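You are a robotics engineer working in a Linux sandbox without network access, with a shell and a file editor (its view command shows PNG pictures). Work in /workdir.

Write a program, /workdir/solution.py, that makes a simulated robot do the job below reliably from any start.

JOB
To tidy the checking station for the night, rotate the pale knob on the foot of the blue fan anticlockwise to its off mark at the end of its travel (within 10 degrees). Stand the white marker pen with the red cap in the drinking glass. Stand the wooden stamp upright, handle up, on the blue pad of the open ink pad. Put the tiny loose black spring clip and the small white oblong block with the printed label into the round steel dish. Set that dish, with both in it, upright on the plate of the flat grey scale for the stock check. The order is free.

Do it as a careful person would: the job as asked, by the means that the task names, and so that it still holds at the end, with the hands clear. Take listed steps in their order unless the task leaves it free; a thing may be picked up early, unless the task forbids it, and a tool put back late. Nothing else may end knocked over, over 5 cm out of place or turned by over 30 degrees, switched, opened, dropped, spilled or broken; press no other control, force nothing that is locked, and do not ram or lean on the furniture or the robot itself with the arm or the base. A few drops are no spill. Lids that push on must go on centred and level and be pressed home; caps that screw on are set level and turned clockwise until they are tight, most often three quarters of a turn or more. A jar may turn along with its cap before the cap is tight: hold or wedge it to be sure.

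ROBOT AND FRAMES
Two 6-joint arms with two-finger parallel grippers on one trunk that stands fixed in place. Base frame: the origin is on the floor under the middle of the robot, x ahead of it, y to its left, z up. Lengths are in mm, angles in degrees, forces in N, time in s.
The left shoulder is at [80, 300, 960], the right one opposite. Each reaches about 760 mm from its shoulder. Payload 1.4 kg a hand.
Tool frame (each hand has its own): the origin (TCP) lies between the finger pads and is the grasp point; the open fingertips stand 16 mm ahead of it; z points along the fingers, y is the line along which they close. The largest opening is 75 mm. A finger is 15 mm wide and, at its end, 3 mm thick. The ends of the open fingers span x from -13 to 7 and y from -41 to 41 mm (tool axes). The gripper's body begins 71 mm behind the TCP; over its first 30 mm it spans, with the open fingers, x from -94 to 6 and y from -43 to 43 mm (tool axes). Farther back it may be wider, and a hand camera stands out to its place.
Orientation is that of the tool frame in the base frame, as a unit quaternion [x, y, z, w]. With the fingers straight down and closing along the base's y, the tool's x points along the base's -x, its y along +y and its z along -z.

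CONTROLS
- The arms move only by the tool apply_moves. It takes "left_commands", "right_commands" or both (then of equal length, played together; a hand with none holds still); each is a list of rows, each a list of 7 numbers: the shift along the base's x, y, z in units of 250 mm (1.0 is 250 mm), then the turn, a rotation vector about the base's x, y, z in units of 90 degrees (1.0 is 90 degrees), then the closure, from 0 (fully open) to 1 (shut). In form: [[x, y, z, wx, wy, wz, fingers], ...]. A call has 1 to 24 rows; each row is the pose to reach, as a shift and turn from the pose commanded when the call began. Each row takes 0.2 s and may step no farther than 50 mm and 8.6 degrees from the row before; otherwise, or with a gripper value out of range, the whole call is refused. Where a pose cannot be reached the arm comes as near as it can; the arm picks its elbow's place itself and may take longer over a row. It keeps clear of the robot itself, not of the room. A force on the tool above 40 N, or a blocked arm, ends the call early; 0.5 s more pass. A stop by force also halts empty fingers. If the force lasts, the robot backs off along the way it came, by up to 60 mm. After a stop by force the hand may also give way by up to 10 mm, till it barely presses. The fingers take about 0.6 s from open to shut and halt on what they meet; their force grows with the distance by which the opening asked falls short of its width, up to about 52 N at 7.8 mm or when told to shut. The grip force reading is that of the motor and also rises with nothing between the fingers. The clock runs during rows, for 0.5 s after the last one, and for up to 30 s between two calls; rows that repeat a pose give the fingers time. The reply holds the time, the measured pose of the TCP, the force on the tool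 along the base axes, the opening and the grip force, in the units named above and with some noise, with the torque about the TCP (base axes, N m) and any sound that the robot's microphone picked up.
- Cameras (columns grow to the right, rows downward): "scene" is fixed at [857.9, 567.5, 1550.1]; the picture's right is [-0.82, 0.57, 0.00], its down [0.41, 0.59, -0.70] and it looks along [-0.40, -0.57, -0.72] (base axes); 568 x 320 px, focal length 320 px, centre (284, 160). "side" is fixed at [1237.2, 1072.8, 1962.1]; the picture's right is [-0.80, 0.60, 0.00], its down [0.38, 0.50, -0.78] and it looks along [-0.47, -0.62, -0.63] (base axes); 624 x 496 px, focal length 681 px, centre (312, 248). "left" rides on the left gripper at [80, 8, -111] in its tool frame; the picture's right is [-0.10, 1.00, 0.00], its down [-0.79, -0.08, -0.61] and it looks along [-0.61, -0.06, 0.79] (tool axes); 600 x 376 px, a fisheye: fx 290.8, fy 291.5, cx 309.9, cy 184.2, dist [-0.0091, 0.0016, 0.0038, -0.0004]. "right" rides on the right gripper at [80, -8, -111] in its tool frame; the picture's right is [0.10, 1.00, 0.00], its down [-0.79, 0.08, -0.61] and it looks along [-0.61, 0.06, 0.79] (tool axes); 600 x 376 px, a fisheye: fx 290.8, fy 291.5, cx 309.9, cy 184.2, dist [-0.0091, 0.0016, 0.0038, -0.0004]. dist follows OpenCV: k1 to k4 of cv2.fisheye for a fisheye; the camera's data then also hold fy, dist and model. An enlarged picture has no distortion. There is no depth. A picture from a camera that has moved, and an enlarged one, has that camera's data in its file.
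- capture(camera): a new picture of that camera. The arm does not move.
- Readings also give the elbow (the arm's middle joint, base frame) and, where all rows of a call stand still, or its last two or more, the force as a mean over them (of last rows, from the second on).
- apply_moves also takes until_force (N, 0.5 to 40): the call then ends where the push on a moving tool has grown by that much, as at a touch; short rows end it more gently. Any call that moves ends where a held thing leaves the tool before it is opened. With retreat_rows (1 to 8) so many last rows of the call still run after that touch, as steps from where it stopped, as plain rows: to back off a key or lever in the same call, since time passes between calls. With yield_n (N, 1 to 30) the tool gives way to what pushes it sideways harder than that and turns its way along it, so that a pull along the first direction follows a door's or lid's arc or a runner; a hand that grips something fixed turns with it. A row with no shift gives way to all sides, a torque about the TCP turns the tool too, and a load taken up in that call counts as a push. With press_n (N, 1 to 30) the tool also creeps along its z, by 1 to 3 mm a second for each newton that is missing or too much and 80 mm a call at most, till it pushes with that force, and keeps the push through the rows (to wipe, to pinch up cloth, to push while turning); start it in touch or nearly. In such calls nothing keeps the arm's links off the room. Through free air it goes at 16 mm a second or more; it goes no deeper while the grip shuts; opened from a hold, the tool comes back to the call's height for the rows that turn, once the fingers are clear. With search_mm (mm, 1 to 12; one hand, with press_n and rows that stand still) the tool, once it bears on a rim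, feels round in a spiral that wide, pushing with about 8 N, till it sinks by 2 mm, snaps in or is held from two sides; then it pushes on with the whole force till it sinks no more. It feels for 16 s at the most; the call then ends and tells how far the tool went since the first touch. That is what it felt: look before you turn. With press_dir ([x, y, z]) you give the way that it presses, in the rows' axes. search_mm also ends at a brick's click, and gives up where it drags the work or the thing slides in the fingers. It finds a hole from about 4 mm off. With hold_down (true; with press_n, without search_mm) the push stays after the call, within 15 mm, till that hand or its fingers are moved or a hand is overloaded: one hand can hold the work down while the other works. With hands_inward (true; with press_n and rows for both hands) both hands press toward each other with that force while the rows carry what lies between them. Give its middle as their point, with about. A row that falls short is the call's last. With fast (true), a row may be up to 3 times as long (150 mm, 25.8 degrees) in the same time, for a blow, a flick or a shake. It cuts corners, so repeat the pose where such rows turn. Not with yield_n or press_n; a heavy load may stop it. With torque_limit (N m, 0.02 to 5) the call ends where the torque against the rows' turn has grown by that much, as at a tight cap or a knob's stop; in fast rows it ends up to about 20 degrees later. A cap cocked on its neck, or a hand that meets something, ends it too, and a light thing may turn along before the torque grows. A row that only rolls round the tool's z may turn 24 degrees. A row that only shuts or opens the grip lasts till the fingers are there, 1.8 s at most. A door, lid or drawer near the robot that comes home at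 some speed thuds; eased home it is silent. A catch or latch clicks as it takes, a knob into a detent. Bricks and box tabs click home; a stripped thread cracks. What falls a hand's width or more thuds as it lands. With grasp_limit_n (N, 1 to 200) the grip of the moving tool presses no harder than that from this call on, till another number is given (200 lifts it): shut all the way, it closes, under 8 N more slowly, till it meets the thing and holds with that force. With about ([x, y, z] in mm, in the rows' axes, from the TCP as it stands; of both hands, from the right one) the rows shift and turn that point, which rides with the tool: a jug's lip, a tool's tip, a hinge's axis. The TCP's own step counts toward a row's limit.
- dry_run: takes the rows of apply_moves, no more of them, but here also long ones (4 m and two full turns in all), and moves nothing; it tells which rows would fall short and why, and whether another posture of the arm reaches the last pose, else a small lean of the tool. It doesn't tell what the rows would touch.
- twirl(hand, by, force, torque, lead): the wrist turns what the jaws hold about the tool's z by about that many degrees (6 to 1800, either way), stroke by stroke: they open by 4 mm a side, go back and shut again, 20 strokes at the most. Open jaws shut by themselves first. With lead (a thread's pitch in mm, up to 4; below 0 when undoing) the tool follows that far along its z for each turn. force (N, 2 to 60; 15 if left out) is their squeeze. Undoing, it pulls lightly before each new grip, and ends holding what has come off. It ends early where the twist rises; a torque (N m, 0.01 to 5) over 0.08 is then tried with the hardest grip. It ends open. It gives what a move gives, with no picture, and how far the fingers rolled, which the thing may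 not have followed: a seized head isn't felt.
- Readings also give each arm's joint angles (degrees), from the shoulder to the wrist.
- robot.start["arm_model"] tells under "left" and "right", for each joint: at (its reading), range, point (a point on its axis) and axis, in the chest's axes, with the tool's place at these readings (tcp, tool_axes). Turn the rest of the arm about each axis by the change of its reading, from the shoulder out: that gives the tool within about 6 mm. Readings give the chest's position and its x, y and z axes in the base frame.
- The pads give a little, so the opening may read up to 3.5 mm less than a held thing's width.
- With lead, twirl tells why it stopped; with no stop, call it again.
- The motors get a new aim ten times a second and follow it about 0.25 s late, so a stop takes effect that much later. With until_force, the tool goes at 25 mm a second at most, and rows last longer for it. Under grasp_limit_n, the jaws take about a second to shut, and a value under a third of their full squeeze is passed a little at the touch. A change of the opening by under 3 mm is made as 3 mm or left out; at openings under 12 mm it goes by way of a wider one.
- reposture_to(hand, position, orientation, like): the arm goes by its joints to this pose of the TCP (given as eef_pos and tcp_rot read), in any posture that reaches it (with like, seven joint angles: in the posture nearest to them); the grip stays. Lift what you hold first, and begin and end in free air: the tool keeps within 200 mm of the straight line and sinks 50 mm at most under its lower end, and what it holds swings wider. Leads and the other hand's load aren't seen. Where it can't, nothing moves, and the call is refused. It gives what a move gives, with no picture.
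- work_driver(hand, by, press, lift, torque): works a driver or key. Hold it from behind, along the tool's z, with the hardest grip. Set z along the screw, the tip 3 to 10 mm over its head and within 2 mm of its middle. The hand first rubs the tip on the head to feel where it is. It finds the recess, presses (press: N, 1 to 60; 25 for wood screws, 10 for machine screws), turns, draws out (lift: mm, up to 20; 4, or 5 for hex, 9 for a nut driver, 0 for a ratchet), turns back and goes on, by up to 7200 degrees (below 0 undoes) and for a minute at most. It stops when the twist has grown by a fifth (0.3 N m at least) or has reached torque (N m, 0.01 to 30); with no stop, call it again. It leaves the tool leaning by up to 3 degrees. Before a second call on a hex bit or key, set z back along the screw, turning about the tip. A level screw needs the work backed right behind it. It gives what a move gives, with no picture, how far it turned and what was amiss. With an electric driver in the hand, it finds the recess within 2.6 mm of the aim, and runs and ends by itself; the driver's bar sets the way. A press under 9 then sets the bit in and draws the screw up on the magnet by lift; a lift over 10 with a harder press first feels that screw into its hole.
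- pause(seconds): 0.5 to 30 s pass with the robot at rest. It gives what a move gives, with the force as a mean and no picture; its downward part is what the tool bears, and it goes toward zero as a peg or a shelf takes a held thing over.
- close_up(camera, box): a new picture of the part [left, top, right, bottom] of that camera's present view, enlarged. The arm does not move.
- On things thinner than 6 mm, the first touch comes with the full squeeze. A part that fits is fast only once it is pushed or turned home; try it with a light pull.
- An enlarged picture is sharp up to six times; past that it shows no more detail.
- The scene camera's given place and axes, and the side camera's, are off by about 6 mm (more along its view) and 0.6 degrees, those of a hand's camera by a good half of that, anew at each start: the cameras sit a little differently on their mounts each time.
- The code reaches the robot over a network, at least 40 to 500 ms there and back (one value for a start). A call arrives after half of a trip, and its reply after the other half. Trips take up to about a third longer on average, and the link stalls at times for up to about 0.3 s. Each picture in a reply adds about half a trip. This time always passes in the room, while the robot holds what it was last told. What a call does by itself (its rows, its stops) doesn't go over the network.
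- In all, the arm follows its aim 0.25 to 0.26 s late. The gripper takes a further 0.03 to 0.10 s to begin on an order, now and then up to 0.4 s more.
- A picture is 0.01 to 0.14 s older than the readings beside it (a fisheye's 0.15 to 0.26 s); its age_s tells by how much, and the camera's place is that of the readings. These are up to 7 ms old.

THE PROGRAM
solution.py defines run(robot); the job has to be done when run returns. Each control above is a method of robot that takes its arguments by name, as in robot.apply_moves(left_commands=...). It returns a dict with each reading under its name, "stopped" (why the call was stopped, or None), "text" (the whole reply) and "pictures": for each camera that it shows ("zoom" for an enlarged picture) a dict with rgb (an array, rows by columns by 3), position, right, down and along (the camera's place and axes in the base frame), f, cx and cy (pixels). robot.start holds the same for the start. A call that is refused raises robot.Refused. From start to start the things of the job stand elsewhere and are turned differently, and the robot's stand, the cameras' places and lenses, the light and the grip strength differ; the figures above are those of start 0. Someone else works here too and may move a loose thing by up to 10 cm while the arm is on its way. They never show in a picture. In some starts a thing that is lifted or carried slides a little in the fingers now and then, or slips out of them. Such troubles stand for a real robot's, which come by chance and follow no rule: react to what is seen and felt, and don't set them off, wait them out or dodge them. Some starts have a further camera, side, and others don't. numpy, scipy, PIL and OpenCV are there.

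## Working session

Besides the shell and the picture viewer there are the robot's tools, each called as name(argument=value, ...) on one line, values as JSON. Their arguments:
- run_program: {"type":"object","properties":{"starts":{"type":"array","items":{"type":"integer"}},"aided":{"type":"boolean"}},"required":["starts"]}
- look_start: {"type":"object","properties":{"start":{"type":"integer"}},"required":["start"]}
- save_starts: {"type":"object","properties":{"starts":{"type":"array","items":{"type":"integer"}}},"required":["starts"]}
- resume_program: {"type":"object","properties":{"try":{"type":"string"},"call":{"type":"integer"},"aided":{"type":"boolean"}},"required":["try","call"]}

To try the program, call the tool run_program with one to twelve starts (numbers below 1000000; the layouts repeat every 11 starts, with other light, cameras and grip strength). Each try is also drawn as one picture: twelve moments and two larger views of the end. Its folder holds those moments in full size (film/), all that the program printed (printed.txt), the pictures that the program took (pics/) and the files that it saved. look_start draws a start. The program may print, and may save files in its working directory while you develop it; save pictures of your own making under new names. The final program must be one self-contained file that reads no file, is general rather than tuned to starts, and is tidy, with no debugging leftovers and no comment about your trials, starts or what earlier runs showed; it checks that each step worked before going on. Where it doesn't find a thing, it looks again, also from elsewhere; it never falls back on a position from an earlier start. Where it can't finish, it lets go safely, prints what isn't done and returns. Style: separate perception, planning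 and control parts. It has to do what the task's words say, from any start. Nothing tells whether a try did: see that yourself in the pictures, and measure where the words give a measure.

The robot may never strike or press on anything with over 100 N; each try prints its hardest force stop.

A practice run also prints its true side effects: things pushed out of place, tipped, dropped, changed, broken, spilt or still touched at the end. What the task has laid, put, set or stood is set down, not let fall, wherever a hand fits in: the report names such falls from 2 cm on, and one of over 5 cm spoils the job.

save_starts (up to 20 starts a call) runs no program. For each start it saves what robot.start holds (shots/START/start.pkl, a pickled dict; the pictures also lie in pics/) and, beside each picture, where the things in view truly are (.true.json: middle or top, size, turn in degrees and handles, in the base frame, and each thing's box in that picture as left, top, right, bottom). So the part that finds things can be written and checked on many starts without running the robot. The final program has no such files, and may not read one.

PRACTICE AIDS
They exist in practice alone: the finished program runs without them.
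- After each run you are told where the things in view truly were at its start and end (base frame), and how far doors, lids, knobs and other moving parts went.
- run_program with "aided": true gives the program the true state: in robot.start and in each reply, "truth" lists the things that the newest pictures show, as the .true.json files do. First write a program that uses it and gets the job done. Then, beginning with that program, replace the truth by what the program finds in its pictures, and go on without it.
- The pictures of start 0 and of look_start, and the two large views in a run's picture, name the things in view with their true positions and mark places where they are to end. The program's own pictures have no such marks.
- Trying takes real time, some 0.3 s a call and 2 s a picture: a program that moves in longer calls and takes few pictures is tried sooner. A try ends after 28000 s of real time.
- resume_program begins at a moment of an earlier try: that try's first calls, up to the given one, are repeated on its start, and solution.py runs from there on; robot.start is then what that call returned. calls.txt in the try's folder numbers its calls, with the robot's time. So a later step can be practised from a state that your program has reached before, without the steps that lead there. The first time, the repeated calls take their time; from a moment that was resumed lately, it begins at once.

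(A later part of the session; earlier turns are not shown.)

```bash
cd /workdir && cat src/e_control.py src/f_job.py
```

```text
# ======================================================================================================
# Control
# ======================================================================================================

class Hand:
    """Moves one soft arm through true joint angles, making up for its errors, its friction and its load."""

    FRICTION = np.radians([0.2, 0.62, 0.5, 0.38, 0.32, 0.3])
    STIFFNESS = np.array([80.0, 80.0, 80.0, 40.0, 15.0, 15.0])
    JOINT_STEP = np.radians([7, 7, 8, 8, 8, 9])

    def __init__(self, robot, side):
        self.robot, self.side = robot, side
        self.nominal = Chain(robot.start["arm_model"][side], np.array(robot.start["chest position"]))
        self.drift, self.read_joints = np.zeros(6), None
        self.take(robot.start)
        self.lens = inverse(self.read_pose) @ camera_pose(robot.start["pictures"][side])
        self.errors = ArmErrors(self.nominal, self.lens)
        self.chain = self.errors.chain
        self.body = Body(self.chain, self.lens)
        self.command = self.read_pose
        self.closure = 0.0
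        self.force = np.zeros(3)
        self.grasp = None

    def take(self, reply):
        self.read_pose = shift(reply[self.side + "_eef_pos"])
        self.read_pose[:3, :3] = Rotation.from_quat(reply[self.side + "_tcp_rot"]).as_matrix()
        joints = self.nominal.solve(self.read_pose)[0]
        if self.read_joints is not None:
            self.drift = np.clip(self.drift + (joints - self.read_joints) / (0.15 * DEG), -1, 1)
        self.read_joints = joints
        self.opening = reply[self.side + "_width"]

    @property
    def joints(self):
        return self.read_joints + self.errors.deviation(self.read_joints, self.drift)

    @property
    def pose(self):
        return self.chain.forward(self.joints)

    @property
    def load(self):
        return self.grasp.load if self.grasp else None

    def solve(self, poses):
        """True joint angles for tool poses, and the room to the limits, which hold for the angles as read."""
        joints, room = self.chain.solve(poses)
        read = joints - self.errors.deviation(self.chain.SQUARE, 0.0)
        limits = self.chain.limits
        to_limits = np.minimum(read - limits[:, 0], limits[:, 1] - read).min(-1)
        return joints, np.minimum(np.minimum(room + 2 * DEG, to_limits), (read[..., 2] - 24 * DEG) / 2)

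    def give(self, joints, force):
        """How much farther the joints have to be aimed for the tool to exert a force."""
        levers = self.chain.jacobian(joints, self.chain.forward(joints)[..., :3, 3])[..., :3, :]
        return np.einsum("...aj,...a->...j", levers, force) / 1000 / self.STIFFNESS

    def send(self, aims, closures=None, **options):
        """Plays rows that aim the motors at the given joint angles."""
        poses = self.nominal.forward(np.clip(aims, self.chain.limits[:, 0] + 0.5 * DEG, self.chain.limits[:, 1] - 0.5 * DEG))
        closures = np.full(len(poses), self.closure) if closures is None else closures
        rows, last = [], self.command
        for pose, closure in zip(poses, closures):
            size = max(np.linalg.norm(pose[:3, 3] - last[:3, 3]) / 48, np.linalg.norm(rotation_between(last, pose)) / (8.3 * DEG))
            rows.extend((step, closure) for step in between(last, pose, np.linspace(0, 1, int(size) + 2)[1:]))
            last = pose
        for first in range(0, len(rows), 24):
            part = rows[first:first + 24]
            commands = [[*map(float, (pose[:3, 3] - self.command[:3, 3]) / 250),
                         *map(float, rotation_between(self.command, pose) / (np.pi / 2)), float(closure)]
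                        for pose, closure in part]
            reply = self.robot.apply_moves(**{self.side + "_commands": commands}, **options)
            self.take(reply)
            self.command, self.closure = part[-1]
            if reply["stopped"]:
                self.command = self.read_pose
                raise Trouble(f"the {self.side} arm was stopped ({reply['stopped']})")

    def paced(self, path, speed):
        """The rows of a way through joint angles that starts and ends gently and keeps under a speed (mm a row)."""
        poses = self.chain.forward(path)
        lengths = np.max([np.linalg.norm(np.diff(poses[:, :3, 3], axis=0), axis=-1) / speed,
                          np.linalg.norm(rotation_between(poses[:-1], poses[1:]), axis=-1) / (min(speed / 4, 8) * DEG),
                          np.abs(np.diff(path, axis=0) / self.JOINT_STEP).max(-1)], 0)
        marks = np.r_[0, np.cumsum(lengths + 1e-9)]
        count = int(marks[-1]) + 4
        pace = np.minimum(np.minimum(np.arange(1, count + 1) / 2, np.arange(count, 0, -1) / 5), 1)
        along = np.cumsum(pace) / pace.sum() * marks[-1]
        return np.transpose([np.interp(along, marks, column) for column in path.T])

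    def follow(self, path, speed=40.0, opening=None, rest=1):
        """Goes through a row of true joint angles, from where the arm is; the fingers move on the way."""
        rows = self.paced(np.vstack([self.joints, path]), speed)
        drift, drifts = self.drift, []
        for step in np.diff(np.vstack([self.joints, rows]), axis=0):
            drift = np.clip(drift + step / (0.1 * DEG), -1, 1)
            drifts.append(drift)
        aims = rows - self.errors.deviation(rows, np.array(drifts)) + self.FRICTION * drifts + self.give(rows, self.force)
        if opening is not None:
            self.closure = 1 - opening / FULL_OPENING
        self.send(np.vstack([aims] + [aims[-1]] * rest))
        self.drift = drift

    def line(self, target, speed=20.0, **options):
        """Goes straight to a tool pose."""
        joints, room = self.solve(between(self.pose, target, np.linspace(0, 1, 13)[1:]))
        if room.min() < -3 * DEG:
            raise Trouble(f"the {self.side} arm cannot reach that far")
        self.follow(joints, speed, **options)

    def settle(self, target, tolerance=1.2, tries=4):
        """Nudges the joints that friction has left short of a tool pose. Returns the distance that remains."""
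        goal = self.solve(target)[0]
        for _ in range(tries):
            if np.linalg.norm(self.pose[:3, 3] - target[:3, 3]) < tolerance:
                break
            levers = np.linalg.norm(self.chain.jacobian(goal, target[:3, 3])[:3], axis=0)
            short = goal - self.joints
            way = np.sign(short) * (np.abs(short) * levers > 0.35 * tolerance)
            load = self.give(goal, self.force)
            lead = self.nominal.solve(self.command)[0] - self.read_joints - load
            lead = np.where(way != 0, short + way * np.maximum(0.8 * self.FRICTION, way * lead), 0.6 * lead)
            self.send(np.tile(self.read_joints + load + lead, (2, 1)))
        return np.linalg.norm(self.pose[:3, 3] - target[:3, 3])

    def wait(self):
        self.take(self.robot.pause(seconds=0.5))

    def fingers(self, opening, force=None, steps=1):
        """Opens or shuts the fingers with the arm at rest."""
        closures = np.r_[np.linspace(self.closure, 1 - opening / FULL_OPENING, steps + 1)[1:], 1 - opening / FULL_OPENING]
        options = {"grasp_limit_n": force} if force else {}
        self.send(np.tile(self.nominal.solve(self.command)[0], (len(closures), 1)), closures, **options)


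class Cameras:
    """Takes pictures, with the robot's own body masked out of them."""

    def __init__(self, robot, hands):
        self.robot, self.hands = robot, hands
        self.balances = {side: Balance() for side in (None, *SIDES)}
        read = camera_pose(robot.start["pictures"]["scene"])
        self.overview = self.view(robot.start["pictures"]["scene"], Station(read, read.copy()))

    def view(self, picture, station):
        view = View(picture, station, self.balances[station.side])
        for hand in self.hands.values():
            own = view.station.side == hand.side
            tool = view.station.pose @ inverse(hand.errors.mount()) if own else hand.pose
            hulls = [apply(tool, np.vstack(pair)) for slices in gripper_slices(hand.opening) for pair in zip(slices, slices[1:])]
            view.hide_hulls(hulls, (1.5 if hand.errors.sightings else 5) if own else 8)
            if not own:
                view.hide_balls(*hand.body.bulk(hand.joints))
        return view

    def from_hand(self, hand):
        for _ in range(3):
            picture = self.robot.capture(camera=hand.side)["pictures"][hand.side]
            if np.linalg.norm(picture["position"] - (hand.read_pose @ hand.lens)[:3, 3]) < 0.7:
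                break
            hand.wait()
        station = Station(camera_pose(picture), None, hand.side, hand.read_joints, hand.drift)
        station.pose = hand.errors.camera(station)[0]
        return self.view(picture, station)

    def enlarged(self, view, points):
        """A new, enlarged picture of the part of a view that holds some points, in a list that is empty if none does."""
        pixels = view.project(points)
        low, high = np.clip([pixels.min(0), pixels.max(0)], 0, view.size).round().astype(int)
        if np.min(high - low) < 16:
            return []
        reply = self.robot.close_up(camera=view.station.side or "scene", box=[*map(int, low), *map(int, high)])
        return [self.view(reply["pictures"]["zoom"], view.station)]




def push_round(hand, stroke):
    """Pushes the knob's ridge along its arc, harder as long as it stays put, until it is at its stop."""
    start = stroke.pose(stroke.start, 5)
    hand.line(moved(start, 4 * Z), 6)
    hand.line(start, 3)
    hand.settle(start)
    angle, force, stalls = stroke.start - 10 * DEG, 0.8, 0
    while force < 7 and angle < stroke.end + 8 * DEG and (stalls < 2 or angle < stroke.end - 15 * DEG):
        arc = np.linspace(angle, min(angle + 24 * DEG, stroke.end + 16 * DEG), 4)[1:]
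        hand.force = force * heading(arc[0] + np.pi / 2)
        hand.follow(hand.solve(stroke.pose(arc))[0], 3)
        reached = stroke.angle(hand.pose)
        if np.linalg.norm((stroke.pose(reached) - hand.pose)[:3, 3]) > 7:
            break
        stalls = stalls + 1 if reached < angle + 7 * DEG else 0
        force = force + 1.0 if stalls else 0.7 * force
        angle = max(angle, reached)
    hand.force = np.zeros(3)
    hand.line(moved(hand.pose, 10 * Z - 22 * hand.pose[:3, 2] * (1, 1, 0)), 6)
# ======================================================================================================
# The job
# ======================================================================================================

HOMES = {DISH: SCALE, BLOCK: DISH, CLIP: DISH, STAMP: PAD, PEN: GLASS}
SURVEY = ((400, 300, 930, 0, -4, 0), (470, 380, 980, 0, 12, 50), (480, 240, 1000, -10, 30, 0),
          (450, 130, 970, 10, 12, -60), (400, 100, 960, -60, 20, 0))
SECOND_SURVEY = ((330, 360, 960, 20, 0, 30), (540, 330, 990, 0, 35, -30), (520, 120, 990, -25, 25, 30), (340, 170, 950, -30, 0, 0))


def around(point, size):
    return box_corners(point - size, point + size)


class Job:
    def __init__(self, robot):
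        self.robot = robot
        self.hands = {side: Hand(robot, side) for side in SIDES}
        self.cameras = Cameras(robot, self.hands)
        self.calibration = Calibration({side: hand.errors for side, hand in self.hands.items()})
        self.workplace = Workplace()
        self.things = self.workplace.things
        self.done = set()

    # ---- Moving about ---------------------------------------------------------------------------------

    def obstacles(self, hand):
        return Obstacles(self.workplace.others(hand.load and hand.load.kind), self.workplace.clutter)

    def go(self, hand, pose, opening=None):
        """Takes a hand to a pose, once the other one is out of the way."""
        for other in self.hands.values():
            if other is not hand:
                self.park(other)
        self.travel(hand, pose, opening)

    def travel(self, hand, pose, opening=None):
        legs = plan_route(hand, pose, self.obstacles(hand), max(hand.opening, opening or 0), hand.load)
        for leg in legs:
            hand.follow(leg, 25 if hand.load else 42, opening, rest=int(leg is legs[-1]))

    def park(self, hand):
        if np.linalg.norm((hand.pose - rest_pose(hand))[:3, 3]) > 30:
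            self.travel(hand, rest_pose(hand))

    # ---- Looking --------------------------------------------------------------------------------------

    def tour(self, stops):
        """Pictures of the whole bench: from both hands, high over it, and from the scene camera."""
        views = []
        for hand in self.hands.values():
            self.fly(hand, rest_pose(hand))
        for hand, outward in zip(self.hands.values(), (1, -1)):
            for x, y, z, yaw, pitch, roll in stops:
                self.fly(hand, shift([x, outward * y, z]) @ tool_axes(outward * yaw * DEG, pitch * DEG, outward * roll * DEG))
                views.append(self.cameras.from_hand(hand))
            self.fly(hand, rest_pose(hand))
        for x, y in itertools.product((400, 640), (-330, -90, 150, 390)):
            views += self.cameras.enlarged(self.cameras.overview, around(np.array([x, y, BENCH + 20]), np.array([130, 130, 20])))
        return views

    def fly(self, hand, pose):
        if np.linalg.norm((hand.pose - pose)[:3, 3]) < 30:
            return
        if self.workplace.clutter:
            self.travel(hand, pose, FULL_OPENING)
        else:
            hand.follow(swing(hand, hand.pose, pose, False)[0], 45)

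    def survey(self):
        """Learns the errors of arms and cameras, and finds the things."""
        views = self.tour(SURVEY)
        for side, hand in self.hands.items():
            hand.errors.sightings = find_fingertips([view for view in views if view.station.side == side], hand.lens, hand.opening)
        self.calibration.add(views, (40, 12, 4))
        for side, balance in self.cameras.balances.items():
            balance.learn([view for view in views if view.station.side == side])
        self.workplace.survey(views)
        if len(self.things) < len(Workplace.KINDS):
            self.survey_again(views)

    def survey_again(self, earlier=()):
        views = self.tour(SECOND_SURVEY)
        self.calibration.add(views, (12, 4))
        self.workplace.survey([*earlier, *views])

    def glance(self, hand, *things):
        """New pictures from a hand where it is: a whole one, and an enlarged one of each thing."""
        view = self.cameras.from_hand(hand)
        self.calibration.add([view], (6, 3))
        return sum((self.cameras.enlarged(view, around(thing.middle, thing.kind.radius + 12)) for thing in things), [view])

    def look_at(self, hand, thing, taken=()):
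        pose, _ = plan_look(hand, thing.middle, min(thing.kind.radius, 110), self.obstacles(hand).without(thing.kind), taken)
        if pose is None:
            raise Trouble(f"there is no place to look at the {thing.kind.name} from")
        self.go(hand, pose, FULL_OPENING)
        return self.glance(hand, thing)

    def nearest_hand(self, thing):
        return min(self.hands.values(), key=lambda hand: np.linalg.norm(thing.middle - hand.chain.points[0]))

    def locate(self, hand, kind):
        """Finds out where a thing is now: where it was, near there, or anywhere on the bench."""
        views = []
        for attempt in range(2):
            views += self.look_at(hand, self.things[kind], [view.place for view in views])
            if self.recognise(kind, views):
                return
        views += self.cameras.enlarged(self.cameras.overview, around(self.things[kind].middle, np.array([150, 150, 40])))
        if not self.workplace.search_near(kind, views):
            del self.things[kind]
        raise Trouble(f"the {kind.name} is not where it was")

    def recognise(self, kind, views):
        if kind is PEN and self.workplace.is_placed(PEN, GLASS):
            return self.workplace.confirm_pen_in_glass(sharpest(self.things[kind], views))
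        return self.workplace.confirm(kind, sharpest(self.things[kind], views))

    def require(self, *kinds):
        if any(kind not in self.things for kind in kinds):
            self.survey_again()
        for kind in kinds:
            if kind not in self.things:
                raise Trouble(f"the {kind.name} is nowhere to be seen")

    # ---- The knob -------------------------------------------------------------------------------------

    def read_knob(self, hand):
        seat = Thing(KNOB, self.things[FAN].pose @ KNOB_SEAT)
        views = self.look_at(hand, seat)
        views += self.look_at(hand, seat, [views[0].place])
        return self.workplace.read_knob(sharpest(seat, views))

    def switch_off_fan(self):
        self.require(FAN)
        hand = self.nearest_hand(self.things[FAN])
        for pushes in range(5):
            knob, setting = self.read_knob(hand)
            if abs(setting) < 6 * DEG:
                return
            stroke, cost = plan_stroke(hand, knob, setting, self.obstacles(hand))
            if cost == np.inf:
                raise Trouble("the fan's knob is out of reach")
            self.go(hand, stroke.standby(), 0.0)
            views = sharpest(knob, self.glance(hand, knob))
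            across = np.array([np.r_[unit(np.cross(knob.middle - views[0].place, Z)), 0, 0, 0], np.r_[Z, 0, 0, 0]])
            stroke.axis = fit(knob, views, (), (5, 3, 2), across).place
            push_round(hand, stroke)
        raise Trouble("the fan's knob does not come to its off mark")

    # ---- Moving things --------------------------------------------------------------------------------

    def plan(self, kind, hands):
        plans = [(*plan_transfer(hand, self.things[kind], self.things[HOMES[kind]], self.obstacles(hand)), hand) for hand in hands]
        grasp, _, _, hand = min(plans, key=lambda plan: plan[2])
        if grasp is None:
            raise Trouble(f"there is no way to bring the {kind.name} to the {HOMES[kind].name}")
        return hand, grasp

    def bring_home(self, kind):
        self.require(kind, HOMES[kind])
        if self.workplace.is_placed(kind, HOMES[kind]):
            hand = self.nearest_hand(self.things[kind])
        else:
            hand, _ = self.plan(kind, self.hands.values())
            self.locate(hand, HOMES[kind])
            self.locate(hand, kind)
            self.pick_up(hand, self.plan(kind, [hand])[1])
            self.deliver(hand)
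        self.locate(hand, kind)
        if not self.workplace.is_placed(kind, HOMES[kind]):
            raise Trouble(f"the {kind.name} is not in its place")

    def pick_up(self, hand, grasp):
        kind = grasp.load.kind
        handling, before = HANDLING[kind], self.things[kind]
        self.go(hand, moved(grasp.pose, grasp.approach), grasp.opening)
        views = sharpest(before, self.glance(hand, before))
        if not self.workplace.confirm(kind, views):
            raise Trouble(f"the {kind.name} is no longer where it was")
        grasp.pose = self.things[kind].pose @ inverse(before.pose) @ grasp.pose
        near = moved(grasp.pose, 0.35 * grasp.approach)
        hand.line(near, 15)
        hand.settle(near, 1.5)
        hand.line(grasp.pose, 8)
        if hand.settle(grasp.pose) > 5:
            raise Trouble(f"the fingers do not get round the {kind.name}")
        grasp.load.pose = shift(((inverse(hand.pose) @ grasp.pose)[:3, 3]) * (1, 0, 1)) @ grasp.load.pose
        hand.fingers(0.0, handling.force)
        if abs(hand.opening - grasp.width + 1.5) > 6:
            raise Trouble(f"the fingers missed the {kind.name}")
        hand.grasp, hand.force = grasp, handling.weight * Z
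        lifted = moved(grasp.pose, 30 * Z + 0.4 * grasp.approach * (1, 1, 0))
        hand.line(lifted, 10)
        hand.settle(lifted, 3)
        self.check_load(hand)

    def check_load(self, hand):
        """Looks at what a hand holds, and notes how it sits in the fingers. Returns the pictures."""
        load = hand.load
        held = Thing(load.kind, hand.pose @ load.pose)
        views = self.glance(hand, held)
        tool = views[0].station.pose @ inverse(hand.errors.mount())
        seen = fit_load(load, tool, sharpest(held, views))
        if seen.quality > 0.45:
            hand.grasp.load = seen
        return views

    def deliver(self, hand):
        kind = hand.load.kind
        home = HOMES[kind]
        release = self.plan_release(hand)
        for _ in range(3):
            self.go(hand, moved(release.pose, release.approach))
            views = self.check_load(hand)
            views += self.cameras.enlarged(self.cameras.overview, around(self.things[home].middle, np.array([130, 130, 40])))
            held = Thing(kind, hand.pose @ hand.load.pose)
            self.workplace.confirm(home, sharpest(self.things[home], views), [held])
            earlier, release = release, self.plan_release(hand)
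            if np.linalg.norm((release.pose - earlier.pose)[:3] * (100, 100, 100, 1)) < 40:
                break
        self.set_down(hand, release)

    def plan_release(self, hand):
        release = plan_release(hand, hand.grasp, self.things[HOMES[hand.load.kind]], self.obstacles(hand))
        if release is None:
            raise Trouble(f"there is no way to set the {hand.load.kind.name} down")
        return release

    def set_down(self, hand, release):
        above, grasp = moved(release.pose, release.approach), hand.grasp
        hand.line(above, 15)
        hand.settle(above, 2)
        hand.line(moved(release.pose, 6 * Z), 12, rest=0)
        hand.settle(moved(release.pose, 6 * Z), 2)
        hand.force = np.zeros(3)
        hand.line(moved(release.pose, -2.5 * Z), 4)
        self.things[grasp.load.kind] = Thing(grasp.load.kind, release.pose @ grasp.load.pose)
        hand.grasp = None
        hand.fingers(grasp.width + RELEASE_PLAY, steps=3)
        hand.line(moved(release.pose, 45 * unit(Z - 0.5 * release.pose[:3, 2])), 10)

    def let_go(self, hand):
        """After trouble: puts back what a hand still holds, and draws the hand clear."""
        hand.wait()
        if hand.grasp and hand.opening > hand.grasp.width - 5:
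            back = Release(hand.grasp.pose, 25 * Z, 0.0)
            self.travel(hand, moved(back.pose, back.approach))
            self.set_down(hand, back)
        hand.grasp, hand.force = None, np.zeros(3)

    # ---- The whole ------------------------------------------------------------------------------------

    def work(self, steps=(KNOB, *HOMES)):
        self.survey()
        troubles = {}
        for _ in range(4):
            for kind in steps:
                for attempt in range(2):
                    if kind not in self.done:
                        try:
                            self.switch_off_fan() if kind is KNOB else self.bring_home(kind)
                            self.done.add(kind)
                        except Trouble as trouble:
                            troubles[kind] = trouble
                            print(kind.name, trouble)
                            for hand in self.hands.values():
                                self.let_go(hand)
        for hand in self.hands.values():
            self.park(hand)


def sharpest(thing, views):
    return best_views(thing, views)


def run(robot):
    Job(robot).work()
```

```bash
cd /workdir && cat build.py dev/trace.py dev/knob.py tools/replay.py tools/mont.py
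```

```text
"""build.py [dev file ...]: writes lib.py (all sources) and solution.py (sources plus dev hooks, if any)."""
import glob, sys
text = "\n\n".join(open(f).read().strip("\n") + "\n" for f in sorted(glob.glob("/workdir/src/*.py")))
open("/workdir/tools/lib.py", "w").write(text)
if sys.argv[1:] != ["lib"]:
    for name in sys.argv[1:]:
        text += "\n\n" + open(f"/workdir/dev/{name}.py").read()
    open("/workdir/solution.py", "w").write(text)
compile(text, "solution.py", "exec")
import pickle, time, traceback, inspect
np.set_printoptions(precision=1, suppress=True, linewidth=200)
LOG = open("log.txt", "w")
STATE = {"t": 0, "n": 0, "truth": {}}
def log(*a): print(f"[{STATE['n']} {STATE['t']:.0f}s]", *a, file=LOG, flush=True)
class Recorder:
    def __init__(self, robot):
        self.robot, self.start, self.Refused, self.calls = robot, robot.start, robot.Refused, []
    def __getattr__(self, name):
        def call(**k):
            r = getattr(self.robot, name)(**k)
            STATE["n"] += 1; STATE["t"] = r.get("time_s", STATE["t"]); STATE["reply"] = r
            for t in r.get("truth") or []: STATE["truth"][t["name"] + (" top" if "top" in t else "")] = t
            extra = [l for l in r["text"].split("\n") if any(w in l.lower() for w in ("sound", "heard", "click", "thud", "short", "stopped"))]
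            if r.get("stopped") or extra: log("  REPLY", name, r.get("stopped"), extra)
            return r
        return call
def wrap_method(cls, name, show):
    old = getattr(cls, name) if inspect.isclass(cls) else cls[name]
    def new(*a, **k):
        t0 = time.process_time()
        try:
            r = old(*a, **k)
        except Trouble as e:
            log("  TROUBLE in", name, e); raise
        text = show(r, *a, **k)
        if text: log(name, text, f"cpu {time.process_time() - t0:.1f}" if time.process_time() - t0 > 3 else "")
        return r
    setattr(cls, name, new) if inspect.isclass(cls) else cls.__setitem__(name, new)
def brief(t): return f"{t.kind.name} {t.place} yaw {np.degrees(yaw_of(t.pose)):.0f} tilt {np.degrees(t.tilt):.0f} q{t.quality:.2f}"
def tool(hand, pose):
    j, room = hand.solve(pose)
    return f"{hand.side[0]} {pose[:3, 3]} p{np.degrees(np.arccos(-pose[2, 2])):.0f} j5 {np.degrees(j[4]) - 90:.0f} j6 {np.degrees(j[5]):.0f} r{np.degrees(room):.0f}"
FITS = []
_fit = fit
def fit(thing, views, others=(), *a, **k):
    r = _fit(thing, views, others, *a, **k); STATE["fit"] = (thing, r, others); return r
def snap(label, thing, others=()):
    pickle.dump(dict(kind=thing.kind.name, pose=thing.pose, before=STATE["fit"][0].pose, others=[(o.kind.name, o.pose) for o in others], truth=dict(STATE["truth"]),
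                     views=[dict(png=cv2.imencode(".png", v.rgb)[1], clear=np.packbits(v.clear > .5), focal=v.focal, centre=v.centre, bend=v.bend, pose=v.station.pose, offset=v.balance.offset) for v in thing.views]),
                open(f"fit_{STATE['n']:03d}_{label}.pkl", "wb"))
    ims = []
    for v in thing.views[:3]:
        c = thing.middle; ray = unit(c - v.place); r = unit(np.cross(ray, Z)); d = np.cross(ray, r); half = thing.kind.radius * 1.2 + 12
        g = np.linspace(-half, half, 300); P = c + g[None, :, None] * r + g[:, None, None] * d
        im = cv2.remap(np.ascontiguousarray(v.rgb[..., ::-1]), v.project(P).astype(np.float32), None, cv2.INTER_CUBIC)
        if v.shows(apply(thing.pose, thing.kind.corners)):
            P, N, off, ev, share, pixel = sightlines(thing, v, others, 2.0)
            q = P - v.place; q = q * (np.linalg.norm(c - v.place) / (q @ ray))[:, None] + v.place - c
            good = ev[:, np.abs(off) < 1.2 + pixel / 2].max(1) > .5 if len(P) else []
            for p, ok in zip(np.c_[q @ r, q @ d] / half * 149.5 + 149.5, good):
                cv2.circle(im, tuple(int(x) for x in np.clip(p, -999, 9999) * 16), 12, (0, 255, 0) if ok else (0, 0, 255), -1, cv2.LINE_AA, 4)
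        cv2.putText(im, f"{STATE['n']} {label} {thing.quality:.2f}", (2, 296), 0, 0.45, (0, 255, 255), 1)
        cv2.imwrite(f"fit_{STATE['n']:03d}_{label}_{len(ims)}.jpg", im); ims.append(im)
def last_fit(label):
    a, b, others = STATE["fit"]; snap(label + "_" + b.kind.name.replace(" ", ""), b, others)
    return f"{brief(b)} moved {b.middle - a.middle} {np.degrees(np.linalg.norm(rotation_between(a.pose, b.pose))):.1f}d views {len(b.views)}"
G = globals()
wrap_method(Workplace, "survey", lambda r, w, v: "; ".join(f"{t.kind.name} {t.place[:2].round()} {t.quality:.2f}" for t in w.things.values()))
wrap_method(Workplace, "confirm", lambda r, w, k, *a: f"{r} " + last_fit("confirm"))
wrap_method(Workplace, "confirm_pen_in_glass", lambda r, w, *a: f"{r} " + (snap("penglass", w.things[PEN], w.others(PEN)) or brief(w.things[PEN])))
wrap_method(Workplace, "search_near", lambda r, w, k, *a: f"{r} " + (snap("search", w.things[k], w.others(k)) or brief(w.things[k])))
wrap_method(Workplace, "read_knob", lambda r, w, v: (snap("knob", r[0]) or "") + f"{brief(r[0])} setting {np.degrees(r[1]):.1f} true {STATE['truth'].get('desk fan speed dial', {}).get('now')}")
wrap_method(G, "fit_load", lambda r, load, t, v: last_fit("load") + f" in tool {r.middle - load.middle} {np.degrees(rotation_between(load.pose, r.pose))}")
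_push = push_round
def push_round(hand, stroke):
    log("standby", last_fit("standby")); _push(hand, stroke)
wrap_method(G, "plan_stroke", lambda r, h, *a: f"cost {r[1]:.1f} start {np.degrees(r[0].start):.0f} yaw {np.degrees(np.arctan2(r[0].axes[1, 2], r[0].axes[0, 2])):.0f} " + tool(h, r[0].pose(r[0].start)))
wrap_method(G, "plan_transfer", lambda r, h, t, *a: f"{t.kind.name} " + (f"{r[0].cost:.1f}+{r[1].cost:.1f} {tool(h, r[0].pose)} -> {tool(h, r[1].pose)}" if r[0] else h.side + " none"))
wrap_method(G, "plan_route", lambda r, h, e, *a: f"{len(r)} legs to {tool(h, e)}")
wrap_method(Hand, "settle", lambda r, h, t, *a: f"{(h.pose - t)[:3, 3]}")
wrap_method(Hand, "line", lambda r, h, t, *a, **k: f"{t[:3, 3]} miss {(h.pose - t)[:3, 3]}")
wrap_method(Hand, "fingers", lambda r, h, o, *a, **k: f"asked {o:.0f} got {h.opening} force {STATE['reply'][h.side + '_grasp_force']}")
wrap_method(Stroke, "angle", lambda r, s, p: f"left {np.degrees(s.end - r):.0f} off {(p - s.pose(r))[:3, 3]} F {np.linalg.norm(JOB.hands['right'].force):.1f} felt {STATE['reply']['right_contact_force']}")
_add = Calibration.add
def add(c, views, searches):
    before = views[0].station.pose.copy(); _add(c, views, searches); s = views[0].station
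    if s.side: log("calib", (s.pose - before)[:3, 3], "support", c.support(s), "model", (c.errors[s.side].camera(s)[0] - s.pose)[:3, 3])
Calibration.add = add
STEPS = (KNOB, *HOMES)
def run(robot):
    global JOB
    JOB = Job(Recorder(robot))
    try:
        JOB.work(STEPS)
    except Exception:
        log(traceback.format_exc()); print("CRASH", traceback.format_exc()[-300:])
    log("end", [k.name for k in JOB.done])
STEPS = (KNOB,)
import sys,pickle,time; sys.path.insert(0,'/workdir/tools')
from lib import *
from mont import mont
np.set_printoptions(precision=2,suppress=True,linewidth=170)
def load(path):
    """hands, cameras, list of views of a recorded run (masks made as in the run)"""
    start,calls=pickle.load(open(path+'/log.pkl','rb'))
    class R: pass
    r=R(); r.start=start
    hands={s:Hand(r,s) for s in SIDES}; cams=Cameras(r,hands); views=[]; last={}
    for name,k,rep in calls:
        if name in('apply_moves','pause'):
            for s in SIDES:
                if s+'_commands' in k: hands[s].take(rep)
        elif name=='capture':
            r.capture=lambda camera: rep
            c=k['camera']
            if c=='scene': v=cams.overview=cams.view(rep['pictures']['scene'],cams.overview.station)
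            else: v=cams.from_hand(hands[c])
            last[c]=v; v.kind='full'; views.append(v)
        elif name=='close_up':
            c=k['camera']; v=cams.view(rep['pictures']['zoom'],last.get(c,cams.overview).station); v.kind='zoom'; views.append(v)
    return start,hands,cams,views
def truth_of(start):
    return {t['name']+(' top' if 'top' in t else ''):t for t in start['truth']}
def bgr(v): return np.ascontiguousarray(v.rgb[...,::-1])
def landmark_errors(views,T):
    """offset of a few coloured landmarks from the truth, median over views"""
    out={}
    marks={'pad':(T['ink pad top']['top'],75,lambda r,g,b:b>1.45*r),
           'block':(np.add(T['LED driver']['centre'],[0,0,4]),60,lambda r,g,b:(b>105)&(b>.75*r)),
           'tare':(T['check scale tare button']['centre'],28,lambda r,g,b:g<75)}
    if 'count key' in T: marks['key']=(np.add(T['count key']['centre'],[0,0,1]),32,lambda r,g,b:b>125)
    for n,(c,h,f) in marks.items():
        c=np.array(c,float); g=np.arange(-h,h+.1,.5); P=c+g[:,None,None]*X+g[None,:,None]*Y; res=[]
        for v in views:
            px=v.project(P)
            if sample(v.clear,px).min()<.9 or unit(v.place-c)[2]<.55: continue
            m=f(*cv2.split(sample(v.rgb,px).astype(float))).astype(np.uint8)
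            m=cv2.morphologyEx(m,cv2.MORPH_CLOSE,square(9))
            k,lab,st,cen=cv2.connectedComponentsWithStats(m)
            if k<2: continue
            i=1+st[1:,4].argmax(); (u,w),_,_=cv2.minAreaRect(np.argwhere(lab==i).astype(np.float32)); res.append((u*.5-h,w*.5-h))
        if res: out[n]=(len(res),np.median(res,0).round(1))
    return out

def calibrated(path):
    """survey views of a recorded run, calibrated; cached"""
    import os
    if os.path.exists(path+'/cal.pkl'):
        out=pickle.load(open(path+'/cal.pkl','rb'))
        for b in {v.balance for v in out[2]}: b.learn([v for v in out[2] if v.balance is b])
        return out
    start,hands,cams,views=load(path)
    for s,h in hands.items(): h.errors.sightings=find_fingertips([v for v in views if v.station.side==s and v.kind=='full'],h.lens,75)
    use=[v for v in views if v.station.side or v.kind=='zoom']
    C=Calibration({s:h.errors for s,h in hands.items()}); C.add(use,[40,12,4])
    for s,b in cams.balances.items(): b.learn([v for v in use if v.station.side==s])
    out=(start,{s:h.errors for s,h in hands.items()},use,[C.support(s) for s in C.stations])
    pickle.dump(out,open(path+'/cal.pkl','wb')); return out
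def crop(v,c,half,px=400):
    c=np.array(c,float); ray=unit(c-v.place); r=unit(np.cross(ray,Z)); d=np.cross(ray,r)
    g=np.linspace(-half,half,px); P=c+g[None,:,None]*r+g[:,None,None]*d
    im=cv2.remap(bgr(v),v.project(P).astype(np.float32),None,cv2.INTER_CUBIC)
    def pr(Q):
        q=Q-v.place; q=q*(np.linalg.norm(c-v.place)/(q@ray))[...,None]+v.place-c
        return np.stack([q@r,q@d],-1)/half*(px-1)/2+(px-1)/2
    return im,pr
def dots(im,pr,P,col=(0,255,0),r=12):
    for p in pr(np.array(P,float).reshape(-1,3)): cv2.circle(im,tuple(np.round(np.clip(p,-999,9999)*16).astype(int)),r,col,-1,cv2.LINE_AA,4)
def overlay(t,v,px=400,others=(),zoom=1.15,hidden=False):
    im,pr=crop(v,t.middle,t.kind.radius*zoom+5,px)
    P,N,off,ev,share,pixel=sightlines(t,v,others,2.0)
    if hidden:
        for p in t.kind.parts:
            if not p.colour: dots(im,pr,apply(t.pose,p.vertices),(255,200,0),9)
    if len(P):
        good=ev[:,np.abs(off)<1.2+pixel/2].max(1)>.5
        dots(im,pr,P[good]); dots(im,pr,P[~good],(0,0,255))
    return im

def ortho(views,pose,z,half,px=400,n=3):
    """best views laid flat in a thing's frame (x down, y right), with a 10 mm dot grid"""
    g=np.linspace(-half,half,px); P=apply(pose,(g[:,None,None]*X+g[None,:,None]*Y+z*Z).reshape(-1,3)).reshape(px,px,3)
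    c=P[px//2,px//2]; vs=sorted(views,key=lambda v:-sample(v.clear,v.project(P[::20,::20])).mean()**3*v.focal[0]/np.linalg.norm(c-v.place))[:n]
    im=np.mean([cv2.remap(bgr(v),v.project(P).astype(np.float32),None,cv2.INTER_CUBIC) for v in vs],0).astype(np.uint8)
    for a in range(-int(half//10)*10,int(half),10):
        for b in range(-int(half//10)*10,int(half),10):
            cv2.circle(im,(int((b+half)/2/half*(px-1)*16),int((a+half)/2/half*(px-1)*16)),10,(0,0,255) if a%50==0 or b%50==0 else (0,255,255),-1,cv2.LINE_AA,4)
    return im
NAMES={'scale':'check scale','dish':'steel parts dish','ink pad':'ink pad top','glass':'tumbler','block':'LED driver','pen':'marker pen','stamp':'rubber stamp','clip':'spare clip','fan':'desk fan speed dial'}
def compare(found,T):
    """misses against the truth after the best common shift and turn"""
    A,B,N=[],[],[]
    for t in found:
        if t.kind.name in NAMES:
            e=T[NAMES[t.kind.name]]; B.append(e.get('centre',e.get('top'))[:2]); N.append(t)
            A.append((t.pose@KNOB_SEAT)[:2,3] if t.kind is FAN else t.place[:2])
    A,B=np.array(A),np.array(B); M=cv2.estimateAffinePartial2D(A,B,ransacReprojThreshold=4)[0]
    ang=np.arctan2(M[1,0],M[0,0]); R=turn(Z,ang)[:2,:2]; d=A@R.T-B; d-=np.median(d,0); out=[]
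    for t,m in zip(N,d):
        e=T[NAMES[t.kind.name]]; y=np.degrees(yaw_of(t.pose)+ang)
        if t.kind is PAD: u=np.subtract(T['ink pad']['centre'],e['top']); y=wrap(y-np.degrees(np.arctan2(u[1],u[0])),360)
        elif t.kind is FAN: y-=125
        elif t.kind in (PEN,BLOCK,STAMP): y=wrap(y-e['yaw'],180)
        out.append(f"{t.kind.name} {m[0]:.1f},{m[1]:.1f}"+(f" {y:.0f}d" if t.kind.period else '')+f" q{t.quality:.2f}")
    return '; '.join(out)
KIND={k.name:k for k in (FAN,SCALE,DISH,PAD,COUNTER,GLASS,BLOCK,PEN,STAMP,CLIP)}
def world(n):
    """hands, things and clutter of a recorded survey"""
    import os
    if not os.path.exists(f'/tmp/world{n}.pkl'):
        start,errors,use,sup=calibrated(f'runs/007_start{n}')
        found=[Thing(KIND[k],p) for k,p in pickle.load(open(f'/tmp/found{n}.pkl','rb')) if k!='clip']
        found.append(Plans(use,(300,-540),(820,560)).find(CLIP,found))
        pickle.dump((start,{s:e.values for s,e in errors.items()},[(t.kind.name,t.pose) for t in found],Clutter(use,found)),open(f'/tmp/world{n}.pkl','wb'))
    start,vals,found,cl=pickle.load(open(f'/tmp/world{n}.pkl','rb'))
    class R: pass
    r=R(); r.start=start; hands={s:Hand(r,s) for s in SIDES}
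    for s in SIDES: hands[s].errors.change(vals[s]-hands[s].errors.values)
    return hands,{KIND[k]:Thing(KIND[k],p) for k,p in found},cl
def describe(hand,pose):
    j,room=hand.solve(pose); z=pose[:3,2]
    return f"p{np.degrees(np.arccos(-z[2])):.0f} j5 {np.degrees(j[4])-90:.0f} j6 {np.degrees(j[5]):.0f} r{np.degrees(room):.0f}"
KIND['knob']=KNOB
def load_fit(path):
    d=pickle.load(open(path,'rb')); views=[]
    for e in d['views']:
        v=View.__new__(View); v.rgb=cv2.imdecode(e['png'],1); v.size=np.array(v.rgb.shape[1::-1]); v.clear=np.unpackbits(e['clear'])[:v.rgb[...,0].size].reshape(v.rgb.shape[:2]).astype(np.float32)
        v.focal,v.centre,v.bend=e['focal'],e['centre'],e['bend']; v.station=Station(e['pose'],e['pose']); v.balance=Balance(); v.balance.offset=e['offset']; views.append(v)
    k=KIND[d['kind']]
    return Thing(k,d['pose']),Thing(k,d['before']),views,[Thing(KIND[n],p) for n,p in d['others']],d['truth']
import sys, cv2, numpy as np
def mont(files,out,cols=3,scale=1.0,labels=None):
    ims=[cv2.imread(f) if isinstance(f,str) else f for f in files]
    ims=[cv2.resize(i,None,fx=scale,fy=scale,interpolation=cv2.INTER_CUBIC if scale>1 else cv2.INTER_AREA) for i in ims]
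    H=max(i.shape[0] for i in ims);W=max(i.shape[1] for i in ims)
    rows=(len(ims)+cols-1)//cols
    M=np.zeros((rows*H,cols*W,3),np.uint8)
    for k,i in enumerate(ims):
        r,c=divmod(k,cols); M[r*H:r*H+i.shape[0],c*W:c*W+i.shape[1]]=i
        l=labels[k] if labels else (files[k][-28:] if isinstance(files[k],str) else str(k))
        cv2.putText(M,l,(c*W+3,r*H+13),0,0.42,(0,255,255),1)
    cv2.imwrite(out,M)
if __name__=='__main__':
    mont(sys.argv[4:],sys.argv[1],int(sys.argv[2]),float(sys.argv[3]))
```

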